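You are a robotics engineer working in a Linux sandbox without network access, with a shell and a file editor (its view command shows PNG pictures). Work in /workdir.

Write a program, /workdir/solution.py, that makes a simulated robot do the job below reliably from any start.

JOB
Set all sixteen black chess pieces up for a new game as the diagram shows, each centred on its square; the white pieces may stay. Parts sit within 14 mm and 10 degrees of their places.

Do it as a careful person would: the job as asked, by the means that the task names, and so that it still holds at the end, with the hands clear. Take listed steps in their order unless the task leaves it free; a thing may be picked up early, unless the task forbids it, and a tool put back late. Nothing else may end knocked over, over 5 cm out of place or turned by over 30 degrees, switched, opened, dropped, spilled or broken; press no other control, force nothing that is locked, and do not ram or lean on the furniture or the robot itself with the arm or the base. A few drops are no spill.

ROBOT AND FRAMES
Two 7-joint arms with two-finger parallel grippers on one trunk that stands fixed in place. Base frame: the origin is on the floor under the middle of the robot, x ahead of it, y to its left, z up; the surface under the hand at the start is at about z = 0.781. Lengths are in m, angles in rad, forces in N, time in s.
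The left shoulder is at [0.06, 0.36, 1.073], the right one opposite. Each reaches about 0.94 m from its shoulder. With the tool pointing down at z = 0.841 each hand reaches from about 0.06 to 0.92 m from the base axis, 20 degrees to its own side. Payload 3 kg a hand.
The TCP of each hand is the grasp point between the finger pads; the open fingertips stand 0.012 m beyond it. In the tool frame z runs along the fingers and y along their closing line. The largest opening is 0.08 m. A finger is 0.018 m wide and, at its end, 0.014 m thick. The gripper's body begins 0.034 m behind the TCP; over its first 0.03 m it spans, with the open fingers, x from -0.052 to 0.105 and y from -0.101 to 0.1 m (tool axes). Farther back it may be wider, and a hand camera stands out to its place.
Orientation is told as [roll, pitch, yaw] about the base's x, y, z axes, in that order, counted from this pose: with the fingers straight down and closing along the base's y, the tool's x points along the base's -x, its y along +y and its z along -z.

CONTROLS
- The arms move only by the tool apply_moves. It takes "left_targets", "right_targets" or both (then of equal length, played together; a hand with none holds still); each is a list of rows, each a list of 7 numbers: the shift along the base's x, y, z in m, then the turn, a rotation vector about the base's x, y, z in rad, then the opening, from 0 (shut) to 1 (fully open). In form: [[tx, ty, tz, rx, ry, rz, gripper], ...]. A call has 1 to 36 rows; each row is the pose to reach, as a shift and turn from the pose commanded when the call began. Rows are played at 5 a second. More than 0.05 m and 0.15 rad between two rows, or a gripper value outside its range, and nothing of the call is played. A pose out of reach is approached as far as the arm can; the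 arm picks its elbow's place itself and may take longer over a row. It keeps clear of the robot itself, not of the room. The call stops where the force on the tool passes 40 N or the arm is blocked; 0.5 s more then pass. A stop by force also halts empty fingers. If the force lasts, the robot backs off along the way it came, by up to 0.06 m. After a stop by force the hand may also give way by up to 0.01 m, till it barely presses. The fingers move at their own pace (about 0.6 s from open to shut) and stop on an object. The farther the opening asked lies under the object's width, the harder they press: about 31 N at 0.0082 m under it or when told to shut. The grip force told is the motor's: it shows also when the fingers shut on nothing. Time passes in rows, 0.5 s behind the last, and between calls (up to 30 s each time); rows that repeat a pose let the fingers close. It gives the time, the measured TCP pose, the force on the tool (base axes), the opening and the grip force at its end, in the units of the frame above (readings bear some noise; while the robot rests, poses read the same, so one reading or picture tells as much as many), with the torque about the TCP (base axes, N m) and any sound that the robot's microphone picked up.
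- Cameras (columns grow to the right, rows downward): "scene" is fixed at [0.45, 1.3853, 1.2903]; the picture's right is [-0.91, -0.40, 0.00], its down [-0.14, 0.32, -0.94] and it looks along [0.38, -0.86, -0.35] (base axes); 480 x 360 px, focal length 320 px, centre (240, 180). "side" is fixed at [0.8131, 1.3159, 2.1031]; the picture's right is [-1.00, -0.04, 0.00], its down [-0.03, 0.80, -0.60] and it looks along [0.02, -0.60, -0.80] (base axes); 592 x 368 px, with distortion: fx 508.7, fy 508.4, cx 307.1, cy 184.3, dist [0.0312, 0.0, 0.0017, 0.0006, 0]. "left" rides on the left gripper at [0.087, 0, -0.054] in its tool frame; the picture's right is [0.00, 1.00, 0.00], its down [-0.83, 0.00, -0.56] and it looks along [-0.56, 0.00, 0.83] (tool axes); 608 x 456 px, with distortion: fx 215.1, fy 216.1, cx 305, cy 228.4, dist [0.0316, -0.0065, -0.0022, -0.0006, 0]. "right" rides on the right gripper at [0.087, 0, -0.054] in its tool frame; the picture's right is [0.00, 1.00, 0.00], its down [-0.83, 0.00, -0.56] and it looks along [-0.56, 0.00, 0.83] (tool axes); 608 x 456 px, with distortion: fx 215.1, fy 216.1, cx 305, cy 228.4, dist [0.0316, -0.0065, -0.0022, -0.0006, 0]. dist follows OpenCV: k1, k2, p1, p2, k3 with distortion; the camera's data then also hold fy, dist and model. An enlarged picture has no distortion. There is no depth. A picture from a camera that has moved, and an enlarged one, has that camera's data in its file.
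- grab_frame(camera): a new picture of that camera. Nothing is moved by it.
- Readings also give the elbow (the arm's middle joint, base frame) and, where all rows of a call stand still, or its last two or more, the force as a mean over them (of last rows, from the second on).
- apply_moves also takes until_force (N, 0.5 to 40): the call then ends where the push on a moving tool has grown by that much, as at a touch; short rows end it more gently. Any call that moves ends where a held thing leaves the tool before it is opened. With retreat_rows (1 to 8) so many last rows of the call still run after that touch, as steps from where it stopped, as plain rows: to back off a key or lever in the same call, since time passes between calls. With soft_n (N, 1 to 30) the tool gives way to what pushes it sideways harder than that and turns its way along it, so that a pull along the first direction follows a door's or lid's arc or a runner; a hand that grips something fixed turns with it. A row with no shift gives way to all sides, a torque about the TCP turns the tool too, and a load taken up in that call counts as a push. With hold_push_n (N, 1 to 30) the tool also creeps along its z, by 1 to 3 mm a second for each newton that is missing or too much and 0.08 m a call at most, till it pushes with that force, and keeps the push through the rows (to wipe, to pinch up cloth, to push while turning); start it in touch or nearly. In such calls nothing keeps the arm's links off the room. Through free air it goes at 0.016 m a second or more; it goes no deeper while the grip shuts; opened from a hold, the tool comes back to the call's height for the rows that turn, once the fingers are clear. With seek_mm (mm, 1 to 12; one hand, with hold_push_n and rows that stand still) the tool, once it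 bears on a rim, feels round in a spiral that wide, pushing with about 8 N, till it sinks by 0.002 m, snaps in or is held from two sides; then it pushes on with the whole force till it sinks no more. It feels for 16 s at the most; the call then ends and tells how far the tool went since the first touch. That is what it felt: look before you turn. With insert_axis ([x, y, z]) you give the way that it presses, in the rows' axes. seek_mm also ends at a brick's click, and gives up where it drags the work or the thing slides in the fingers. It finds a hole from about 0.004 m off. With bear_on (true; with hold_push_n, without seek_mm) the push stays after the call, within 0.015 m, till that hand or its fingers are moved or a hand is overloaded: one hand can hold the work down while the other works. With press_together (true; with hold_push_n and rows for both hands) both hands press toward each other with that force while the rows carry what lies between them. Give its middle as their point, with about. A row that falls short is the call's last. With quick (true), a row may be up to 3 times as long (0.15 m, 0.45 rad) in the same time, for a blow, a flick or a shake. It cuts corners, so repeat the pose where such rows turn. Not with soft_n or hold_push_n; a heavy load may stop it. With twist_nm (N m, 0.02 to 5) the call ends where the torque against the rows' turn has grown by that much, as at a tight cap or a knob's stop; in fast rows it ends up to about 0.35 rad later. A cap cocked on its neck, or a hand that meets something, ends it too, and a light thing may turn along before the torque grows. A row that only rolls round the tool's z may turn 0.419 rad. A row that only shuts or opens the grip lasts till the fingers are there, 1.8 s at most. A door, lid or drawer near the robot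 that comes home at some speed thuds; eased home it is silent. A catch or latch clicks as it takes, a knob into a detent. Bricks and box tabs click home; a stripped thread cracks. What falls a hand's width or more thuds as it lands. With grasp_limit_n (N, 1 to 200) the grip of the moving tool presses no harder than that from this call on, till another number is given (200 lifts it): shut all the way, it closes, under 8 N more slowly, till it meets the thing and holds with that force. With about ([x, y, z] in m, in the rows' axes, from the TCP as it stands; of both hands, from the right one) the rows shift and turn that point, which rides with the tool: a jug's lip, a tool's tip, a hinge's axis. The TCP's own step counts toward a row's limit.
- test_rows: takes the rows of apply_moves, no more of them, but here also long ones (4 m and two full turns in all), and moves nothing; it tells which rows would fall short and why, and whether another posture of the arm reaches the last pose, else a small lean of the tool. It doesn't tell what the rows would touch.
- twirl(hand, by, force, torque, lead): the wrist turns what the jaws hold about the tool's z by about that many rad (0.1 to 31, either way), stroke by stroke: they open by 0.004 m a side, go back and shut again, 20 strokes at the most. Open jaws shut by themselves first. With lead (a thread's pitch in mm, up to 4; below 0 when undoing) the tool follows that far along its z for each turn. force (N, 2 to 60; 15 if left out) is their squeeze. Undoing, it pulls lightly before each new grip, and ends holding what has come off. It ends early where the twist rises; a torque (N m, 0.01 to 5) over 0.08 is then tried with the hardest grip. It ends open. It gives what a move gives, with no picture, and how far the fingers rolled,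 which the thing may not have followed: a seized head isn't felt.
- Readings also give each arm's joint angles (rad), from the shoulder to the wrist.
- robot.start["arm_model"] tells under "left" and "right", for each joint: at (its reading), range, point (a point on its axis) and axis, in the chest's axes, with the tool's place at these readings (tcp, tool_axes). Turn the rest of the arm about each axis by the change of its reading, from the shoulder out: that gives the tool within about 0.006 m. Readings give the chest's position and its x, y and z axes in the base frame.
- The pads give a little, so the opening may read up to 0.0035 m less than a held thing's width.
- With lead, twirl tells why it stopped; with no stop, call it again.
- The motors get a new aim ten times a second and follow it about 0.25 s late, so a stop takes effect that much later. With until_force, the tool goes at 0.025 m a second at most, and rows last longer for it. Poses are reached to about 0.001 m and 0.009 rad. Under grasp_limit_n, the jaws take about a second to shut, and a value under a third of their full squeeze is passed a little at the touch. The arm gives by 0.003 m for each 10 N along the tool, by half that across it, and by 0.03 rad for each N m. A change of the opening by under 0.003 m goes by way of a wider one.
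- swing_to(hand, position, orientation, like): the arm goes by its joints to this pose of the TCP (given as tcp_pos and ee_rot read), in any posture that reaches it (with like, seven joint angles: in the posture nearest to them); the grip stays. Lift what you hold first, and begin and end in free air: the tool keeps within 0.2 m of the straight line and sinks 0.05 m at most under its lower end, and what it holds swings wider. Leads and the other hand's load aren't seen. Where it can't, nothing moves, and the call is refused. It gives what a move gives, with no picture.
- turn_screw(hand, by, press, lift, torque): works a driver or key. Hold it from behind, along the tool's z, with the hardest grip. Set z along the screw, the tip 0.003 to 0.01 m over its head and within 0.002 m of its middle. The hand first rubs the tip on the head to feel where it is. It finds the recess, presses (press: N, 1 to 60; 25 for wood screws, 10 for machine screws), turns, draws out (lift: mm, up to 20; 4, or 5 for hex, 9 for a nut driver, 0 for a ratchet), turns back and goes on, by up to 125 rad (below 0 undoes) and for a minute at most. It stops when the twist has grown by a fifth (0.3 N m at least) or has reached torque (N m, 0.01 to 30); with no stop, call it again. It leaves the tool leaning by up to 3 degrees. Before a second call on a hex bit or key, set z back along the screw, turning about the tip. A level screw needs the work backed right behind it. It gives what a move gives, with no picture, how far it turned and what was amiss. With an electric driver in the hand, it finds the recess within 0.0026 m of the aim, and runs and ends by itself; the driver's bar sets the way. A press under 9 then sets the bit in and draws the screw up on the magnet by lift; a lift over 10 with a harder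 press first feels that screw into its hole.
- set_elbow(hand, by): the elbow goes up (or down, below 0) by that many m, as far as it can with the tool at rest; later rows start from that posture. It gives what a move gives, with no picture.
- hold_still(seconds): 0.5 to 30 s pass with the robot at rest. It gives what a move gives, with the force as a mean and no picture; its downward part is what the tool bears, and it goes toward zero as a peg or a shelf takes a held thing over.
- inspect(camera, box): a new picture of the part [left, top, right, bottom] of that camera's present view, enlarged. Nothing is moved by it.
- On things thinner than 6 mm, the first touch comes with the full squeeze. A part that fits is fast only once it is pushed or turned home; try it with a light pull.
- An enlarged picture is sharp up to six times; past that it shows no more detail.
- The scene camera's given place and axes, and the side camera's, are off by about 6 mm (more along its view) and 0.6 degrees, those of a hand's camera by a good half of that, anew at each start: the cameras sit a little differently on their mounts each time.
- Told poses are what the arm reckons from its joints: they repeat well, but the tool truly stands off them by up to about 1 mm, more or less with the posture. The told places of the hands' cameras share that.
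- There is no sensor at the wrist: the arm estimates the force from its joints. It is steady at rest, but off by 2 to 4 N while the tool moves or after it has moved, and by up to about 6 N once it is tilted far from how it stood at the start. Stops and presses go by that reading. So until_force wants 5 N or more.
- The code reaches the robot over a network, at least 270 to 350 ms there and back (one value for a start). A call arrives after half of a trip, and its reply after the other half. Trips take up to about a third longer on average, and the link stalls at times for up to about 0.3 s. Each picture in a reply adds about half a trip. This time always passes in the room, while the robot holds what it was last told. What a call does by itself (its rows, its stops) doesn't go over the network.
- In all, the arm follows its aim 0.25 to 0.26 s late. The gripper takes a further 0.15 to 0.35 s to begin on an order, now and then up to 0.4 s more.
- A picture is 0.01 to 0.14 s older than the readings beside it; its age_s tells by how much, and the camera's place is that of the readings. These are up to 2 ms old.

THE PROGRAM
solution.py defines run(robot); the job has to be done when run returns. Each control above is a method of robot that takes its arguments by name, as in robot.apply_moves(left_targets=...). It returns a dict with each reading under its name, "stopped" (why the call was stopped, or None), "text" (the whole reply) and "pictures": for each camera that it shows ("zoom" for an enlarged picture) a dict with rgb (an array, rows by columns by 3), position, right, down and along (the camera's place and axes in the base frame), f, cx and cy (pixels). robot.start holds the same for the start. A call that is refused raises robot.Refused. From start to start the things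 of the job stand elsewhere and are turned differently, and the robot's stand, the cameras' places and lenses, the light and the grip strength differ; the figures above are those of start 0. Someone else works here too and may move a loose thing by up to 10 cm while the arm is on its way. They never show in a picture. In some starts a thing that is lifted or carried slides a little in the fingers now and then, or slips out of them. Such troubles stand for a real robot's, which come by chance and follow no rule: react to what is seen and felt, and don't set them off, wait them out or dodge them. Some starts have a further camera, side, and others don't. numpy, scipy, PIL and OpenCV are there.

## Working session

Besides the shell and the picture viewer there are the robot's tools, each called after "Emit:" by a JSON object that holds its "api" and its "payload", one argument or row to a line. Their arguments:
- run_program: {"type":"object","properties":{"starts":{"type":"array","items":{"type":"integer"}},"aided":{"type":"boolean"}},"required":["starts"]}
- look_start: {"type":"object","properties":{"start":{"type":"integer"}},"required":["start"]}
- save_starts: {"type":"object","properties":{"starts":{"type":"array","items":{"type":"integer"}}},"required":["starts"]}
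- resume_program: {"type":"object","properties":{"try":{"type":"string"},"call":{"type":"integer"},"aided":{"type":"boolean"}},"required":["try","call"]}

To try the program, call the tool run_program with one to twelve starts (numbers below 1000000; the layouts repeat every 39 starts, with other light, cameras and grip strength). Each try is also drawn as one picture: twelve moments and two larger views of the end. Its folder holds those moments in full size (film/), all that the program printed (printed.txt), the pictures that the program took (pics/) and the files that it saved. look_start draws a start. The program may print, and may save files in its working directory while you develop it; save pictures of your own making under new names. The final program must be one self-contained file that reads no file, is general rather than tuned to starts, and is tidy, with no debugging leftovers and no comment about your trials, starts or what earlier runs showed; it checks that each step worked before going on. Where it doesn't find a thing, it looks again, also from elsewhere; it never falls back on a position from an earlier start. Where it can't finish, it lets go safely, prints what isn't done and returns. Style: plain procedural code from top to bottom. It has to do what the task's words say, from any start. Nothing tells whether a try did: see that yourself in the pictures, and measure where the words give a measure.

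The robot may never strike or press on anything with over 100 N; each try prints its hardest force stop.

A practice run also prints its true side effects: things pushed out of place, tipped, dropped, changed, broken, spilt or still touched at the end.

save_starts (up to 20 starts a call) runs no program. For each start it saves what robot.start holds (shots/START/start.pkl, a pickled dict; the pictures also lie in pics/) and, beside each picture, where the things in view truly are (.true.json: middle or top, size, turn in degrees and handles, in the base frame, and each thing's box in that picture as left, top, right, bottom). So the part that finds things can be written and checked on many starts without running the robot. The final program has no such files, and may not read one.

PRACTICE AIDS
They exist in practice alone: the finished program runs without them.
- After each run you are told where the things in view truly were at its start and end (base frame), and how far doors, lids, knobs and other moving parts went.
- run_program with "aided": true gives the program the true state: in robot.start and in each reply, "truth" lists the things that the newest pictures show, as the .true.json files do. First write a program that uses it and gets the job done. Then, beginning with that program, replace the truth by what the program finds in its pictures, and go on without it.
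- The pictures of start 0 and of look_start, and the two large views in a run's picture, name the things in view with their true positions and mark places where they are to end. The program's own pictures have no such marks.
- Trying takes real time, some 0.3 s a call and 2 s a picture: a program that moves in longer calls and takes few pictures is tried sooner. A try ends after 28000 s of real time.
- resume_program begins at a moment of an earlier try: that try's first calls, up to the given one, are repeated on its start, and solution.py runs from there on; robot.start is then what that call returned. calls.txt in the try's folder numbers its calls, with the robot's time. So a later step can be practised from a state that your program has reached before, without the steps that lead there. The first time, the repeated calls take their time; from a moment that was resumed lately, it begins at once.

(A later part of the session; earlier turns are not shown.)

```bash
cd /workdir; cat src/b_calib.py src/c_shapes.py
```

```text
def hole_points():
    rank, file, offset = np.meshgrid(np.arange(8), np.arange(8), (-HOLE_STEP, 0, HOLE_STEP))
    return np.c_[((rank - 3.5) * PITCH + offset).ravel(), ((file - 3.5) * PITCH).ravel(), np.zeros(rank.size)]


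def dot_response(view):
    level = log_brightness(view)
    response = cv2.GaussianBlur(level, (0, 0), 3.5) - cv2.GaussianBlur(level, (0, 0), 1.2)
    around = cv2.morphologyEx(cv2.GaussianBlur(level, (0, 0), 1.2), cv2.MORPH_CLOSE, np.ones((9, 9)))
    alone = cv2.dilate(around, np.ones((5, 5))) - cv2.erode(around, np.ones((5, 5))) < 0.25
    return np.where(view["free"] & alone, response, 0).astype(np.float32)


def find_dots(response):
    """Sub-pixel places of the small dark dots in a picture."""
    peaks = (response == cv2.dilate(response, np.ones((5, 5)))) & (response > 0.035)
    peaks[:2] = peaks[-2:] = peaks[:, :2] = peaks[:, -2:] = False
    v, u = np.nonzero(peaks)
    middle = response[v, u]
    shifts = [0.5 * (a - b) / (a + b - 2 * middle - 1e-9)
              for a, b in ((response[v, u - 1], response[v, u + 1]), (response[v - 1, u], response[v + 1, u]))]
    return np.c_[u + shifts[0], v + shifts[1]]


def match_holes(view, board):
    """Pairs of a hole of the board and its dot in the picture, found by sliding the hole pattern."""
    holes = hole_points()
    response = dot_response(view)
    dots = find_dots(response)
    if len(dots) < 12:
        return holes[:0], dots[:0]
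    steps = np.arange(-0.013, 0.0131, 0.001)
    trials = np.array(list(itertools.product(steps, steps, [0.0])))
    soft = cv2.dilate(np.minimum(response, 0.1), np.ones((3, 3)))
    best = (-np.inf, None)
    for lift in (-0.008, -0.004, 0.0, 0.004, 0.008):
        points = to_base(board, holes)[None] + trials[:, None] + lift * UP
        scores = sample(soft, project(view, points)[0]).sum(1)
        if scores.max() > best[0]:
            best = (scores.max(), points[np.argmax(scores)])
    distance, index = cKDTree(dots).query(project(view, best[1])[0])
    near = distance < 2.5
    return holes[near], dots[index[near]]


def calibrate(job, views):
    """Fit the board's pose and both cameras' mount errors to the holes in the views; tells whether they fit well."""

    def unpack(x):
        return np.array([x[0], x[1], PLATE_Z + BOARD_STEP, x[2]]), dict(zip(HANDS, x[3:].reshape(2, 6)))

    def misfit(x, pairs):
        board, mounts = unpack(x)
        parts = [(project(view, to_base(board, holes), camera_of(view, mounts[view["hand"]]))[0] - dots).ravel()
                 for view, (holes, dots) in zip(views, pairs)]
        return np.concatenate(parts + [x[3:] / np.tile([0.003] * 3 + [0.006] * 3, 2)])

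    x = np.r_[job["board"][[0, 1, 3]], job["mount"]["right"], job["mount"]["left"]]
    for _ in range(2):
        pairs = [match_holes(view, job["board"]) for view in views]
        x = least_squares(misfit, x, args=(pairs,), loss="soft_l1", f_scale=0.7, x_scale="jac").x
        job["board"], job["mount"] = unpack(x)
        for view in views:
            view["camera"] = camera_of(view, job["mount"][view["hand"]])
    errors = np.abs(misfit(x, pairs)[:-12])
    return len(errors) >= 300 and np.median(errors) < 0.8


# Each turned shape is a stack of convex parts, listed as (height, radius) in mm.
PROFILES = {
    "pawn": [[(0, 12.5), (6, 12.5), (9, 10.5), (11.5, 6.8)], [(11.5, 6.8), (16, 4.3)], [(16, 4.3), (26, 2.6)],
             [(25.5, 4), (27, 7.4), (29.5, 3)], [(30, 3), (32.5, 5.7), (37, 7.2), (41.5, 5.5), (44, 1.5)]],
    "rook": [[(0, 14), (6, 14), (10, 12), (15, 9.5)], [(15, 8.4), (40, 6.5)], [(39, 6.5), (42, 8.7), (53, 10)]],
    "knight": [[(0, 14.5), (7, 14.5), (11, 10.5)]],
    "bishop": [[(0, 14), (6, 14), (10, 12), (15, 9.5), (18, 7)], [(18, 7), (25, 4.8), (34, 4)],
               [(33.5, 5), (35, 9.8), (37.5, 5.3)], [(37, 4.6), (44, 6.5), (49, 7.2), (54, 5.8), (60, 2.4)],
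               [(60, 2.4), (63, 3.4), (66, 1.5)]],
    "queen": [[(0, 16), (7, 16), (11, 13.5), (15, 10.7), (19, 8)], [(19, 8), (27, 5.3)], [(27, 5.3), (45, 4)],
              [(44, 5), (46, 10.6), (49, 6.3)], [(49, 6), (60, 5.6)], [(58, 5.4), (68, 8.8), (72, 2.5)],
              [(72, 2.3), (74, 2.6), (76, 1.5)]],
    "king": [[(0, 16.5), (8, 16.5), (12, 14), (17, 11.3), (21, 8.5)], [(21, 8.5), (30, 5.6)], [(30, 5.6), (50, 4.4)],
             [(49, 5), (51, 11.2), (54, 6.6)], [(54, 6.2), (63, 5.6)], [(62, 5.5), (72, 8.8), (75.5, 3.5)],
             [(75, 2), (81, 3.5), (86, 2)]],
}
# The knight's body faces +x; its convex parts are listed as (x, height, half thickness) in mm.
KNIGHT_BODY = [
    [(-10, 11, 6), (-5, 11, 10.5), (10, 11, 11), (13.5, 20, 10), (-12, 20, 8.5), (-14, 22, 5), (-13, 35, 6.5), (3, 36, 7)],
    [(-13, 35, 6.5), (3, 36, 7), (-9, 48, 6.3), (-4, 55, 6), (1, 59, 5.5), (4, 58, 5.5), (6, 51, 6.3)],
    [(2, 38, 7), (5, 52, 6.3), (17, 42, 4.5), (17.5, 36, 5), (13, 32, 5.5)],
]
KINDS = tuple(PROFILES)
# Where a piece is gripped, measured from its foot: when it stands and when it lies.
GRIP_HEIGHT = {"pawn": (0.035, 0.034), "rook": (0.049, 0.048), "knight": (0.050, 0.040),
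               "bishop": (0.054, 0.050), "queen": (0.069, 0.066), "king": (0.073, 0.070)}
BACK_RANK = ("rook", "knight", "bishop", "queen", "king", "bishop", "knight", "rook")
FULL_SET = BACK_RANK + ("pawn",) * 8


def rings(profile, count):
    angles = np.arange(count) * 2 * np.pi / count
    return np.array([(r * np.cos(a), r * np.sin(a), h) for h, r in profile for a in angles]) / 1000


def build_shape(kind):
    """Corner points of the convex parts, and a cloud of surface points, in the piece's own frame."""
    parts = [rings(profile, 14) for profile in PROFILES[kind]]
    cloud = []
    for profile in PROFILES[kind]:
        heights, radii = np.array(profile).T
        levels = np.union1d(heights, np.arange(heights[0], heights[-1], 3.0))
        cloud.append(rings(zip(levels, np.interp(levels, heights, radii)), 24))
    if kind == "knight":
        for body in KNIGHT_BODY:
            part = np.array([(x, s * t, h) for x, h, t in body for s in (1, -1)]) / 1000
            parts.append(part)
            cloud += [(share * part[:, None] + (1 - share) * part).reshape(-1, 3) for share in (0.1, 0.25, 0.4, 0.5)]
    points = np.vstack(parts)
    return {"points": points, "splits": np.cumsum([len(p) for p in parts])[:-1], "cloud": np.vstack(cloud),
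            "height": points[:, 2].max(), "radius": PROFILES[kind][0][0][1] / 1000}


SHAPES = {kind: build_shape(kind) for kind in KINDS}


def surface_z(board, place):
    """Height of what lies under a point: the board, the plate or the table."""
    reach = np.abs(to_board(board, place)[..., :2]).max(-1)
    return board[2] - np.where(reach < BOARD_HALF, 0.0, np.where(reach < PLATE_HALF, BOARD_STEP, TABLE_DROP))


def on_label(x, y):
    """Whether board-frame places are on the strip of tape at the plate's front edge."""
    return (np.abs(x + 0.272) < 0.016) & (np.abs(y) < 0.06)


def piece_axes(heading, tilt, spin):
    """Axes of a piece that is spun about its own axis, then tipped toward a heading."""
    ch, sh, ct, st, cs, ss = (f(a) for a in (heading, tilt, spin) for f in (np.cos, np.sin))
    return (np.array([[ch, -sh, 0], [sh, ch, 0], [0, 0, 1]]) @ np.array([[ct, 0, st], [0, 1, 0], [-st, 0, ct]])
            @ np.array([[cs, -ss, 0], [ss, cs, 0], [0, 0, 1]]))


def make_piece(kind, colour, foot, heading=0.0, tilt=0.0, spin=0.0):
    return {"kind": kind, "colour": colour, "foot": np.array(foot, float), "axes": piece_axes(heading, tilt, spin)}


def piece_points(piece, which="cloud"):
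    return piece["foot"] + SHAPES[piece["kind"]][which] @ piece["axes"].T


def piece_middle(piece):
    return piece["foot"] + piece["axes"][:, 2] * SHAPES[piece["kind"]]["height"] / 2


def tilt_of(piece):
    return np.arccos(np.clip(piece["axes"][2, 2], -1, 1))


def is_lying(piece):
    return tilt_of(piece) > 0.7


def silhouette(view, piece):
    """The window of the picture that a piece covers and its mask there; None if it is out of view."""
    pixels, depth = project(view, piece_points(piece, "points"))
    height, width = view["free"].shape
    left, top = np.maximum(pixels.min(0).astype(int) - 1, 0)
    right, bottom = np.minimum(pixels.max(0).astype(int) + 3, (width, height))
    if right <= left or bottom <= top or depth.min() < 0.02:
        return None
    mask = np.zeros((bottom - top, right - left), np.uint8)
    corners = np.round((pixels - (left, top)) * 16).astype(np.int32)
    edges = (0, *SHAPES[piece["kind"]]["splits"], len(corners))
    for first, last in zip(edges, edges[1:]):
        cv2.fillConvexPoly(mask, cv2.convexHull(corners[first:last]), 1, cv2.LINE_8, 4)
    return (slice(top, bottom), slice(left, right)), mask


def cover(view, pieces):
    """Mask of the pixels that any of the pieces covers."""
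    covered = np.zeros(view["free"].shape, np.uint8)
    for piece in pieces:
        shown = silhouette(view, piece)
        if shown:
            covered[shown[0]] |= shown[1]
    return covered
```

```bash
cd /workdir; cat src/d_detect.py; cat devtail.py; cat ed.py q11.py chk.py
```

```text
def ground_points(view, board, drop):
    """Board-frame x and y, and the depth, of what each pixel shows on a level plane below the board's top."""
    place, axes = view["camera"]
    height, width = view["free"].shape
    v, u = np.mgrid[:height, :width].astype(np.float32)
    rays = np.stack([(u - view["cx"]) / view["fx"], (v - view["cy"]) / view["fy"], np.ones_like(u)], -1)
    rays = rays @ (axes @ turn(UP, board[3]))
    eye = to_board(board, place)
    length = (eye[2] + drop) / np.maximum(-rays[..., 2], 1e-3)
    return eye[0] + length * rays[..., 0], eye[1] + length * rays[..., 1], length


def against_backdrop(levels, mask):
    """Log colours relative to a smooth backdrop, fitted to the lighter of the masked pixels."""
    height, width = mask.shape
    v, u = np.mgrid[-1:1:height * 1j, -1:1:width * 1j].astype(np.float32)
    terms = np.stack([u ** i * v ** j for i in range(4) for j in range(4 - i)], -1)
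    rows, values = terms[::4, ::4][mask[::4, ::4]], levels[::4, ::4][mask[::4, ::4]]
    keep = values.mean(1) > np.percentile(values.mean(1), 70) - 0.5
    for limit in (0.25, 0.15, 0.08, 0.06):
        weights = np.linalg.lstsq(rows[keep], values[keep], rcond=1e-4)[0]
        keep = (values - rows @ weights).mean(1) > -limit
    return levels - terms @ weights


def table_evidence(view, board, off_plate):
    """How much each pixel of the table before the plate and to its right speaks for a fallen black piece."""
    x, y, _ = ground_points(view, board, TABLE_DROP)
    distance = np.maximum(-x, -y) - PLATE_HALF
    table = (view["free"] & off_plate & (distance > 0.006)
             & (x > FREE_TABLE[0]) & (x < FREE_TABLE[1]) & (y > FREE_TABLE[2]) & (y < FREE_TABLE[3]))
    level = cv2.GaussianBlur(log_brightness(view), (0, 0), 1.5)
    bare = table
    for _ in range(3):
        share, total = (cv2.blur(image.astype(np.float32), (81, 81)) for image in (bare, bare * level))
        darkness = total / (share + 1e-4) - level
        bare = table & (darkness < 0.1)
    for step, side in itertools.product(range(2, 15), (x < y, x >= y)):
        strip = table & side & (distance // 0.003 == step)
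        darkness[strip] -= np.median(darkness[strip]) if strip.any() else 0
    return np.where(table, np.clip((darkness - 0.15) / 0.1, -1, 1), 0).astype(np.float32)


def add_evidence(view, board):
    """Per clue, how much each pixel speaks for a piece (+1) or for bare ground (-1); 0 where it can't tell."""
    top = np.maximum(*np.abs(ground_points(view, board, 0.0)[:2]))
    x, y, depth = ground_points(view, board, BOARD_STEP)
    view["pixel areas"] = (1000 * depth / view["fx"]) ** 2
    low = np.maximum(np.abs(x), np.abs(y))
    plywood = view["free"] & (low < PLATE_HALF - 0.003)
    view["fallen"] = table_evidence(view, board, low > PLATE_HALF + 0.003)
    view["black"], view["white"] = np.zeros((2, *plywood.shape), np.float32)
    if plywood.sum() < 4000:
        return
    colours = against_backdrop(np.log(cv2.GaussianBlur(view["rgb"].astype(np.float32), (0, 0), 0.8) + 2), plywood)
    light = colours.mean(2)
    yellow = cv2.GaussianBlur((colours[..., 0] + 3 * colours[..., 1]) / 4 - colours[..., 2], (0, 0), 1.0)
    black = cv2.dilate(np.clip((-light - 5 * yellow - 1.35) / 0.4, -1, 1), np.ones((3, 3)))
    white = np.clip((yellow - 0.08 * light - 0.095) / 0.05, -1, 1)
    rim = (top > BOARD_HALF - 0.002) & (low < BOARD_HALF + 0.003)
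    near_black = cv2.dilate((black > 0).astype(np.uint8), np.ones((5, 5))) > 0
    view["black"] = np.where(plywood & ~(rim & (black > 0)) & (white < 0.5), black, 0).astype(np.float32)
    view["white"] = np.where(plywood & ~rim & ~on_label(x, y) & ~near_black, white, 0).astype(np.float32)


def clue_for(piece):
    """The kind of evidence that shows a piece: its colour against the plywood, or its darkness against the table."""
    return "fallen" if piece_points(piece, "points")[:, 2].min() < PLATE_Z - 0.02 else piece["colour"]


def unexplained(views, pieces, clue):
    """The evidence of one kind that the given pieces don't account for."""
    return [view[clue] * (1 - cover(view, pieces)) for view in views]


def pixel_area(view, place):
    """Square millimetres that one pixel spans at a place."""
    return (1000 * (place - view["camera"][0]) @ view["camera"][1][2] / view["fx"]) ** 2


def support(views, maps, piece, absolute=False):
    """The evidence under a piece's silhouettes, in square millimetres."""
    total = 0.0
    for view, evidence in zip(views, maps):
        shown = silhouette(view, piece)
        if shown:
            patch = evidence[shown[0]]
            weight = view.get("weight") or pixel_area(view, piece["foot"])
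            total += weight * float(np.vdot(np.abs(patch) if absolute else patch, shown[1]))
    return total


def purity(views, maps, piece):
    return support(views, maps, piece) / (support(views, maps, piece, True) + 20)


def nudged(piece, way, amount):
    """The piece shifted along a base axis (0-2), turned about one (3-5) or spun about its own (6)."""
    if way < 3:
        return dict(piece, foot=piece["foot"] + amount * np.eye(3)[way])
    height = SHAPES[piece["kind"]]["height"]
    pivot = piece["foot"] + 0.35 * height * piece["axes"][:, 2]
    if way == 6:
        spin = turn(piece["axes"][:, 2], amount / 0.012)
    else:
        spin = turn(np.eye(3)[way - 3], amount / (0.45 * height))
    return dict(piece, foot=pivot + spin @ (piece["foot"] - pivot), axes=spin @ piece["axes"])


def refine(views, maps, piece, ways, steps=(0.003, 0.0015, 0.0007, 0.0003)):
    """Climb to the pose with the most support; gives the piece and its support."""
    views = [dict(view, weight=pixel_area(view, piece["foot"])) for view in views]
    ways = [way for way in ways if way != 6 or piece["kind"] == "knight"]
    best = support(views, maps, piece)
    for step in steps:
        for _ in range(6):
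            before = best
            for way in ways:
                for sign in (1, -1):
                    trial = nudged(piece, way, sign * step)
                    gain = support(views, maps, trial)
                    if gain > best:
                        piece, best = trial, gain
                        break
            if best == before:
                break
    return piece, best


def best_fit(fits):
    return max(fits, key=lambda fit: fit[1])


def standing_fits(views, maps, seed, colour):
    fits = {}
    for kind in KINDS:
        spins = np.arange(8) * np.pi / 4 if kind == "knight" else [0.0]
        trials = [make_piece(kind, colour, seed, spin=spin) for spin in spins]
        trials.sort(key=lambda trial: -support(views, maps, trial))
        fits[kind] = best_fit(refine(views, maps, trial, (0, 1, 6), (0.003, 0.0015)) for trial in trials[:3])
        if kind == "pawn":
            seed = fits[kind][0]["foot"]
    return fits


def settled(board, piece):
    """A lying piece, tipped and lowered to where it comes to rest on what is under it."""
    hinge = np.cross(UP, piece["axes"][:, 2])
    weight = piece["foot"] + 0.3 * SHAPES[piece["kind"]]["height"] * piece["axes"][:, 2]
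    tips = Rotation.from_rotvec(np.radians(np.arange(-15, 15.1))[:, None] * hinge).as_matrix()
    points = weight + (piece_points(piece)[::2] - weight) @ tips.transpose(0, 2, 1)
    lifts = (surface_z(board, points) - points[..., 2]).max(1)
    best = np.argmin(lifts)
    return dict(piece, foot=weight + tips[best] @ (piece["foot"] - weight) + lifts[best] * UP,
                axes=tips[best] @ piece["axes"])


def lying_piece(board, kind, colour, place, along, heading, spin):
    """A piece on its side, with the point `along` its axis above the given place."""
    piece = make_piece(kind, colour, (0, 0, 0), heading, np.radians(97), spin)
    piece["foot"] = place - along * piece["axes"][:, 2]
    piece["foot"][2] += surface_z(board, place) - piece_points(piece, "points")[:, 2].min()
    return piece


def refine_lying(views, maps, board, piece, steps):
    for step in steps:
        piece = settled(board, refine(views, maps, piece, (0, 1, 5, 6), (step,))[0])
    return piece, support(views, maps, piece)


def fits_at(views, maps, board, seed, colour):
    """For each kind, the pose near a place, standing or lying, that best explains the evidence, with its support."""
    levels = np.unique(surface_z(board, seed + 0.01 * np.array([[1, 1, 0], [1, -1, 0], [-1, 1, 0], [-1, -1, 0]])))
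    upright = [standing_fits(views, maps, (*seed[:2], level), colour) for level in levels]
    fits = {kind: best_fit(fit[kind] for fit in upright) for kind in KINDS}
    standing = max(gain for _, gain in fits.values())
    for kind in KINDS if colour == "black" else ():
        spins = np.radians([0, 90, 180, 270]) if kind == "knight" else [0.0]
        spots = (0.006, 0.45 * SHAPES[kind]["height"], 0.8 * SHAPES[kind]["height"])
        trials = [lying_piece(board, kind, colour, seed, along, heading, spin)
                  for along in spots for heading in np.arange(12) * np.pi / 6 for spin in spins]
        gains = np.array([support(views, maps, trial) for trial in trials])
        for index in np.argsort(-gains)[:3]:
            if gains[index] > 0.45 * standing:
                fit = refine_lying(views, maps, board, trials[index], (0.005, 0.0025, 0.0012))
                fits[kind] = best_fit([fits[kind], fit])
    return fits


def seed_places(views, maps, board, clue):
    """Places where the views agree that something of a piece is just above the ground, best first."""
    xs, ys = np.arange(*SEARCH_AREAS[clue][:2], 0.002), np.arange(*SEARCH_AREAS[clue][2:], 0.002)
    grid = to_base(board, np.stack([*np.meshgrid(xs, ys, indexing="ij"), np.zeros((len(xs), len(ys)))], -1))
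    grid[..., 2] = surface_z(board, grid)
    votes = np.array([sample(evidence, project(view, grid + 0.007 * UP)[0]) for view, evidence in zip(views, maps)])
    score = cv2.GaussianBlur(votes.sum(0) / (np.abs(votes).sum(0) + 0.7), (0, 0), 2.5)
    peaks = (score == cv2.dilate(score, np.ones((9, 9)))) & (score > 0.15)
    return grid[peaks][np.argsort(-score[peaks])]


def axis_points(piece):
    return piece["foot"] + np.linspace(0.005, SHAPES[piece["kind"]]["height"], 8)[:, None] * piece["axes"][:, 2]


def overlaps(piece, other):
    return np.linalg.norm(axis_points(piece)[:, None] - axis_points(other), axis=2).min() < 0.015


def find_pieces(views, board, clue, known):
    """The pieces that one kind of evidence shows besides the known ones, each with its fits by kind."""
    colour = "white" if clue == "white" else "black"
    found, tried = [], []
    for _ in range(2):
        maps = unexplained(views, known + [piece for piece, _ in found], clue)
        for seed in seed_places(views, maps, board, clue):
            if any(np.linalg.norm(seed - other) < 0.005 for other in tried):
                continue
            tried.append(seed)
            probe = make_piece("pawn", colour, seed)
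            if support(views, maps, probe, True) < 400 or purity(views, maps, probe) < -0.35:
                continue
            fits = fits_at(views, maps, board, seed, colour)
            piece, gain = max(fits.values(), key=lambda fit: fit[1] * abs(purity(views, maps, fit[0])))
            if gain > 450 and purity(views, maps, piece) > 0.35 and not any(
                    overlaps(piece, other) for other in known + [other for other, _ in found]):
                found.append((piece, fits))
                maps = [evidence * (1 - cover(view, [piece])) for view, evidence in zip(views, maps)]
    return found


def polished(views, maps, board, piece):
    """The best pose near a piece's; one that stands is only taken to lean where that fits clearly better."""
    spins = np.radians([0, 90, 180, 270]) if piece["kind"] == "knight" else [0.0]
    facings = [dict(piece, axes=piece["axes"] @ turn(UP, spin)) for spin in spins]
    if is_lying(piece):
        return best_fit(refine_lying(views, maps, board, facing, (0.0025, 0.0015, 0.0007)) for facing in facings)
    straight = best_fit(refine(views, maps, facing, (0, 1, 6)) for facing in facings)
    leaning = refine(views, maps, straight[0], (0, 1, 3, 4, 6), (0.0015, 0.0007))
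    return leaning if leaning[1] > 1.04 * straight[1] and 0.1 < tilt_of(leaning[0]) < 0.35 else straight


def name_pieces(views, board, clue, known, found, slots):
    """The found pieces and their fits, given the kinds that are to be had in the way that suits the views best."""
    pieces = [piece for piece, _ in found]
    fits = []
    for index, (_, rough) in enumerate(found):
        maps = unexplained(views, known + pieces[:index] + pieces[index + 1:], clue)
        top = max(rough[kind][1] for kind in slots)
        fits.append({kind: polished(views, maps, board, piece) if gain > 0.6 * top and kind in slots
                     else (piece, support(views, maps, piece)) for kind, (piece, gain) in rough.items()})
    gains = np.array([[fit[kind][1] for kind in slots] for fit in fits]).reshape(len(fits), len(slots))
    return [(fits[i][slots[j]][0], fits[i]) for i, j in zip(*linear_sum_assignment(gains, maximize=True))]


def with_facing(views, neighbours, knight):
    """A knight with its facing refined; the evidence is widened first, as highlights eat into its outline."""
    maps = [np.where(evidence == 0, 0, cv2.dilate(np.where(evidence == 0, -1, evidence), np.ones((3, 3))))
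            for evidence in unexplained(views, neighbours, "black")]
    return refine(views, maps, knight, (0, 1, 6))[0]


def find_black_pieces(views, board):
    """The black pieces on the plate; naming them can uncover one that a wrong shape had hidden."""
    found = []
    for _ in range(3):
        more = find_pieces(views, board, "black", [piece for piece, _ in found])
        if not more:
            break
        found = name_pieces(views, board, "black", [], found + more, FULL_SET)
    pieces = [piece for piece, _ in found]
    for piece in pieces:
        if piece["kind"] == "knight" and not is_lying(piece):
            piece.update(with_facing(views, [other for other in pieces if other is not piece], piece))
    return pieces


def find_fallen_pieces(views, board, known):
    """The black pieces on the table, of the kinds that the known ones lack."""
    lacking = list((Counter(FULL_SET) - Counter(piece["kind"] for piece in known)).elements())
    found = find_pieces(views, board, "fallen", known) if lacking else []
    return [piece for piece, _ in name_pieces(views, board, "fallen", known, found, lacking)]


def stray_area(view, pieces):
    """Size in square millimetres of the largest black patch that none of the pieces accounts for."""
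    stray = (view["black"] > 0.9) & (cv2.dilate(cover(view, pieces), np.ones((15, 15))) == 0)
    stray = cv2.morphologyEx(stray.astype(np.uint8), cv2.MORPH_OPEN, np.ones((5, 5)))
    count, labels = cv2.connectedComponents(stray)
    return max(np.bincount(labels.ravel(), view["pixel areas"].ravel())[1:count], default=0.0)


# ---- development logging (never in the final file) ----
import pickle as _pk, time as _tm
np.set_printoptions(suppress=True, linewidth=220, precision=3)
_OUT = []
_print = print
def _say(*a): _OUT.append(" ".join(map(str, a)))
_LOG = {"views": [], "surveys": []}
def _wrap(name):
    def deco(f):
        g = globals()[name]
        globals()[name] = lambda *a, **k: f(g, *a, **k)
    return deco
def _b(job, p): return (to_board(job["board"], p[:3]) * 1000).round(1).tolist()
def _pc(job, p): return f"{p['colour'][0]}{p['kind']} {_b(job, p['foot'])} tilt {np.degrees(tilt_of(p)):.0f}" + (f" az {np.degrees(azimuth(p['axes'][:, 2 if tilt_of(p) > .1 else 0])):.0f}" if p['kind'] == 'knight' or tilt_of(p) > .1 else "")
def _t(job): return f"[{job['reading']['t']:.0f}s #{_LOG.get('n', 0)}]"
@_wrap("take_view")
def _(g, job, hand, *a):
    v = g(job, hand, *a)
    _LOG["views"].append(dict(view={k: (cv2.imencode('.png', x)[1] if k == 'rgb' else np.packbits(x) if k == 'free' else x) for k, x in v.items()}, board=job["board"].copy(), mount={h: m.copy() for h, m in job["mount"].items()}, pieces=[dict(p) for p in job["pieces"]], gap=finger_gap(job, hand), t=job['reading']['t'], truth=_LOG.get('truth')))
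    return v
@_wrap("survey")
def _(g, job, *a):
    n = len(_LOG["views"]); t = _tm.process_time(); r = g(job, *a)
    _LOG["surveys"].append((n, len(_LOG["views"])))
    _say(_t(job), "SURVEY", r, f"views {n}..", "board", job["board"], f"cpu {_tm.process_time() - t:.0f}", "black", sum(p['colour'] == 'black' for p in job['pieces']), "todo", len(unplaced(job)))
    _say("    " + " | ".join(_pc(job, p) for p in job["pieces"]))
    _say("    q", [np.round(job["reading"][h + "_joint angles"], 2) for h in HANDS])
    return r
@_wrap("carry_out")
def _(g, job, m):
    d = np.degrees
    _say(_t(job), f"MOVE {_pc(job, m['piece'])} {m['goal']} {m['hand']} -> {_b(job, m['spot'])[:2]} yaw {d(m['take'][3]):.0f}>{d(m['put'][3]):.0f} lean {d(m['take'][4]):.0f}>{d(m['put'][4]):.0f} cost {m['cost']:.1f}")
    r = g(job, m)
    if not r: _say(_t(job), "  FAILED")
    return r
def _true(job, piece):
    T = _LOG.get("truth")
    if not T: return ""
    T = T["things"] if isinstance(T, dict) else T
    t = min(T, key=lambda t: np.linalg.norm(np.array(t["centre"]) - piece_middle(piece)))
    return f" TRUE {t['name']} d {((piece_middle(piece) - t['centre']) * 1000).round(1)} yaw {t['yaw']} tilt {t['tilt']}"
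@_wrap("look")
def _(g, job, hand):
    v = _LOG["last"] = g(job, hand); return v
@_wrap("confirm")
def _(g, job, hand, piece):
    b = dict(piece); r = g(job, hand, piece); view = _LOG.pop("last"); maps = unexplained([view], others(job, piece), clue_for(piece))
    _say(f"    confirm v{len(_LOG['views']) - 1} {r} shift {((piece['foot'] - b['foot']) * 1000).round(1)[:2]} purity {purity([view], maps, piece):.2f} stray {stray_area(view, job['pieces']):.0f}", _pc(job, piece), _true(job, piece))
    return r
@_wrap("pick_up")
def _(g, job, m, take):
    r = g(job, m, take); h = m["hand"]; e = hand_pose(job, h) - take
    _say(f"    pick {r is not None} err {(e[:3] * 1000).round(1)} {np.degrees(e[3:]).round(1)} gap {finger_gap(job, h) * 1000:.1f} exp {np.ptp(grip_span(in_frame(m['piece'], *frame_of(take)))) * 1000:.1f} F {job['reading'][h + '_force']} q {np.round(job['reading'][h + '_joint angles'], 2)}")
    return r
@_wrap("command")
def _(g, job, name, **k):
    h = k.get("hand"); q = h and np.round(job["reading"][h + "_joint angles"], 2); r = g(job, name, **k)
    if name == "swing_to": _say(_t(job), "    SWING", r, h, q, np.round(job["reading"][h + "_joint angles"], 2))
    elif not r and name == "apply_moves": _say(_t(job), "    STOP", str(job["reading"]["stopped"])[:110])
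    return r
@_wrap("let_go")
def _(g, job, h, *a):
    p = hand_pose(job, h)
    _say(f"    letgo at {_b(job, p)} {np.degrees(p[3:]).round(1)} gap {finger_gap(job, h) * 1000:.1f} F {job['reading'][h + '_force']} q {np.round(job['reading'][h + '_joint angles'], 2)}")
    return g(job, h, *a)
@_wrap("travel")
def _(g, job, hand, poses, gap, *a, **k):
    r = g(job, hand, poses, gap, *a, **k); R = job["reading"]
    if not r or np.linalg.norm(R[hand + '_force']) > 9:
        _say(_t(job), "    travel", r, hand, "stopped", R["stopped"], "at", hand_pose(job, hand), "goal", poses[-1], "gap", finger_gap(job, hand), "F", R[hand + "_force"], "q", np.round(R[hand + "_joint angles"], 2), "|", [l for l in R["text"].splitlines() if "sound" in l or "short" in l])
    return r
class _Count:
    def __init__(self, robot): self._r = robot
    def __getattr__(self, n):
        x = getattr(self._r, n)
        if n in ("start", "Refused"): return x
        def f(*a, **k):
            _LOG["n"] = _LOG.get("n", 0) + 1
            r = x(*a, **k)
            for h in HANDS:
                if h + "_elbow" in r: _LOG["elbow"] = min(_LOG.get("elbow", 9), r[h + "_elbow"][2]); _LOG["flip"] = _LOG.get("flip", 0) + (abs(r[h + "_joint angles"][0]) > 1.8)
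            if r.get("truth"): _LOG["truth"] = r["truth"]
            s = [l for l in r.get("text", "").splitlines() if "sound" in l.lower()]
            if s: _say("    SOUND", _LOG["n"], s)
            return r
        return f
@_wrap("run")
def _(g, robot):
    try: g(_Count(robot))
    finally:
        _pk.dump(_LOG, open("log.pkl", "wb")); open("dev.txt", "w").write("\n".join(_OUT) + "\n")
        print("surveys", len(_LOG["surveys"]), "moves", sum(" MOVE " in l for l in _OUT), "failed", sum("FAILED" in l for l in _OUT), "sounds", sum("SOUND" in l for l in _OUT), "stops", sum("travel False" in l for l in _OUT), "elbow", _LOG.get("elbow"), "swings", sum("SWING" in l for l in _OUT))
_run = run
def run(robot): _run(robot)
def sub(f,a,b):
    f='src/'+[n for n in __import__('os').listdir('src') if n[0]==f][0] if len(f)==1 else f
    s=open(f).read(); assert s.count(a)==1,(f,a,s.count(a)); open(f,'w').write(s.replace(a,b))
from dv import *
exec(src('a','b','c','d','e','f'))
np.set_printoptions(suppress=True,linewidth=200,precision=3)
from tr import load
def state(name,i):
    L=runlog(globals(),name); e=L['views'][i]
    return {'board':e['board'],'ground':bare_ground(e['board']),'pieces':e['pieces'],'failures':[],'working':'right','reading':load(0),'mount':e['mount']},L
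if __name__=='__main__':
  for name in ('012_start10','012_start14'):
    l=[x for x in open(f'runs/{name}/dev.txt') if x.startswith('    b')][-1]; print([x for x in l.split('|') if '-41.0' in x or '-27.' in x or '-2' in x.split(',')[2][:4]])
# check pasted end states: reads the last views' truth in aided logs
from dv import *
import numpy as np
K=['rook','knight','bishop','queen','king','bishop','knight','rook']
for name in sys.argv[1:]:
    L=pickle.load(open(f'{name}/log.pkl','rb')); a,z=L['surveys'][-1]; T={}
    for e in L['views'][a:z]:
        for x in (e['truth']['things'] if isinstance(e['truth'],dict) else e['truth'] or []): T[x['name'],tuple(np.round(x['centre'],2))]=x
    b=L['views'][-1]['board']; x0,y0=round(b[0]*20)/20,round(b[1]*20)/20; W=[];Y=[];TL=[]
    for r in (0,1):
        for f in range(8):
            k='black '+('pawn' if r else K[f]); c=np.array([x0-0.189+0.054*r,y0+0.189-0.054*f])
            x=min((x for x in T.values() if x['name']==k),key=lambda x:np.linalg.norm(x['centre'][:2]-c)); W.append(np.linalg.norm(x['centre'][:2]-c)*1000); TL.append(x['tilt'])
            if 'kni' in k: Y.append(x['yaw'])
    print(name,'worst %.1f'%max(W),'tilt',max(TL),Y,open(name+'/printed.txt').read().strip().splitlines()[-1])
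```

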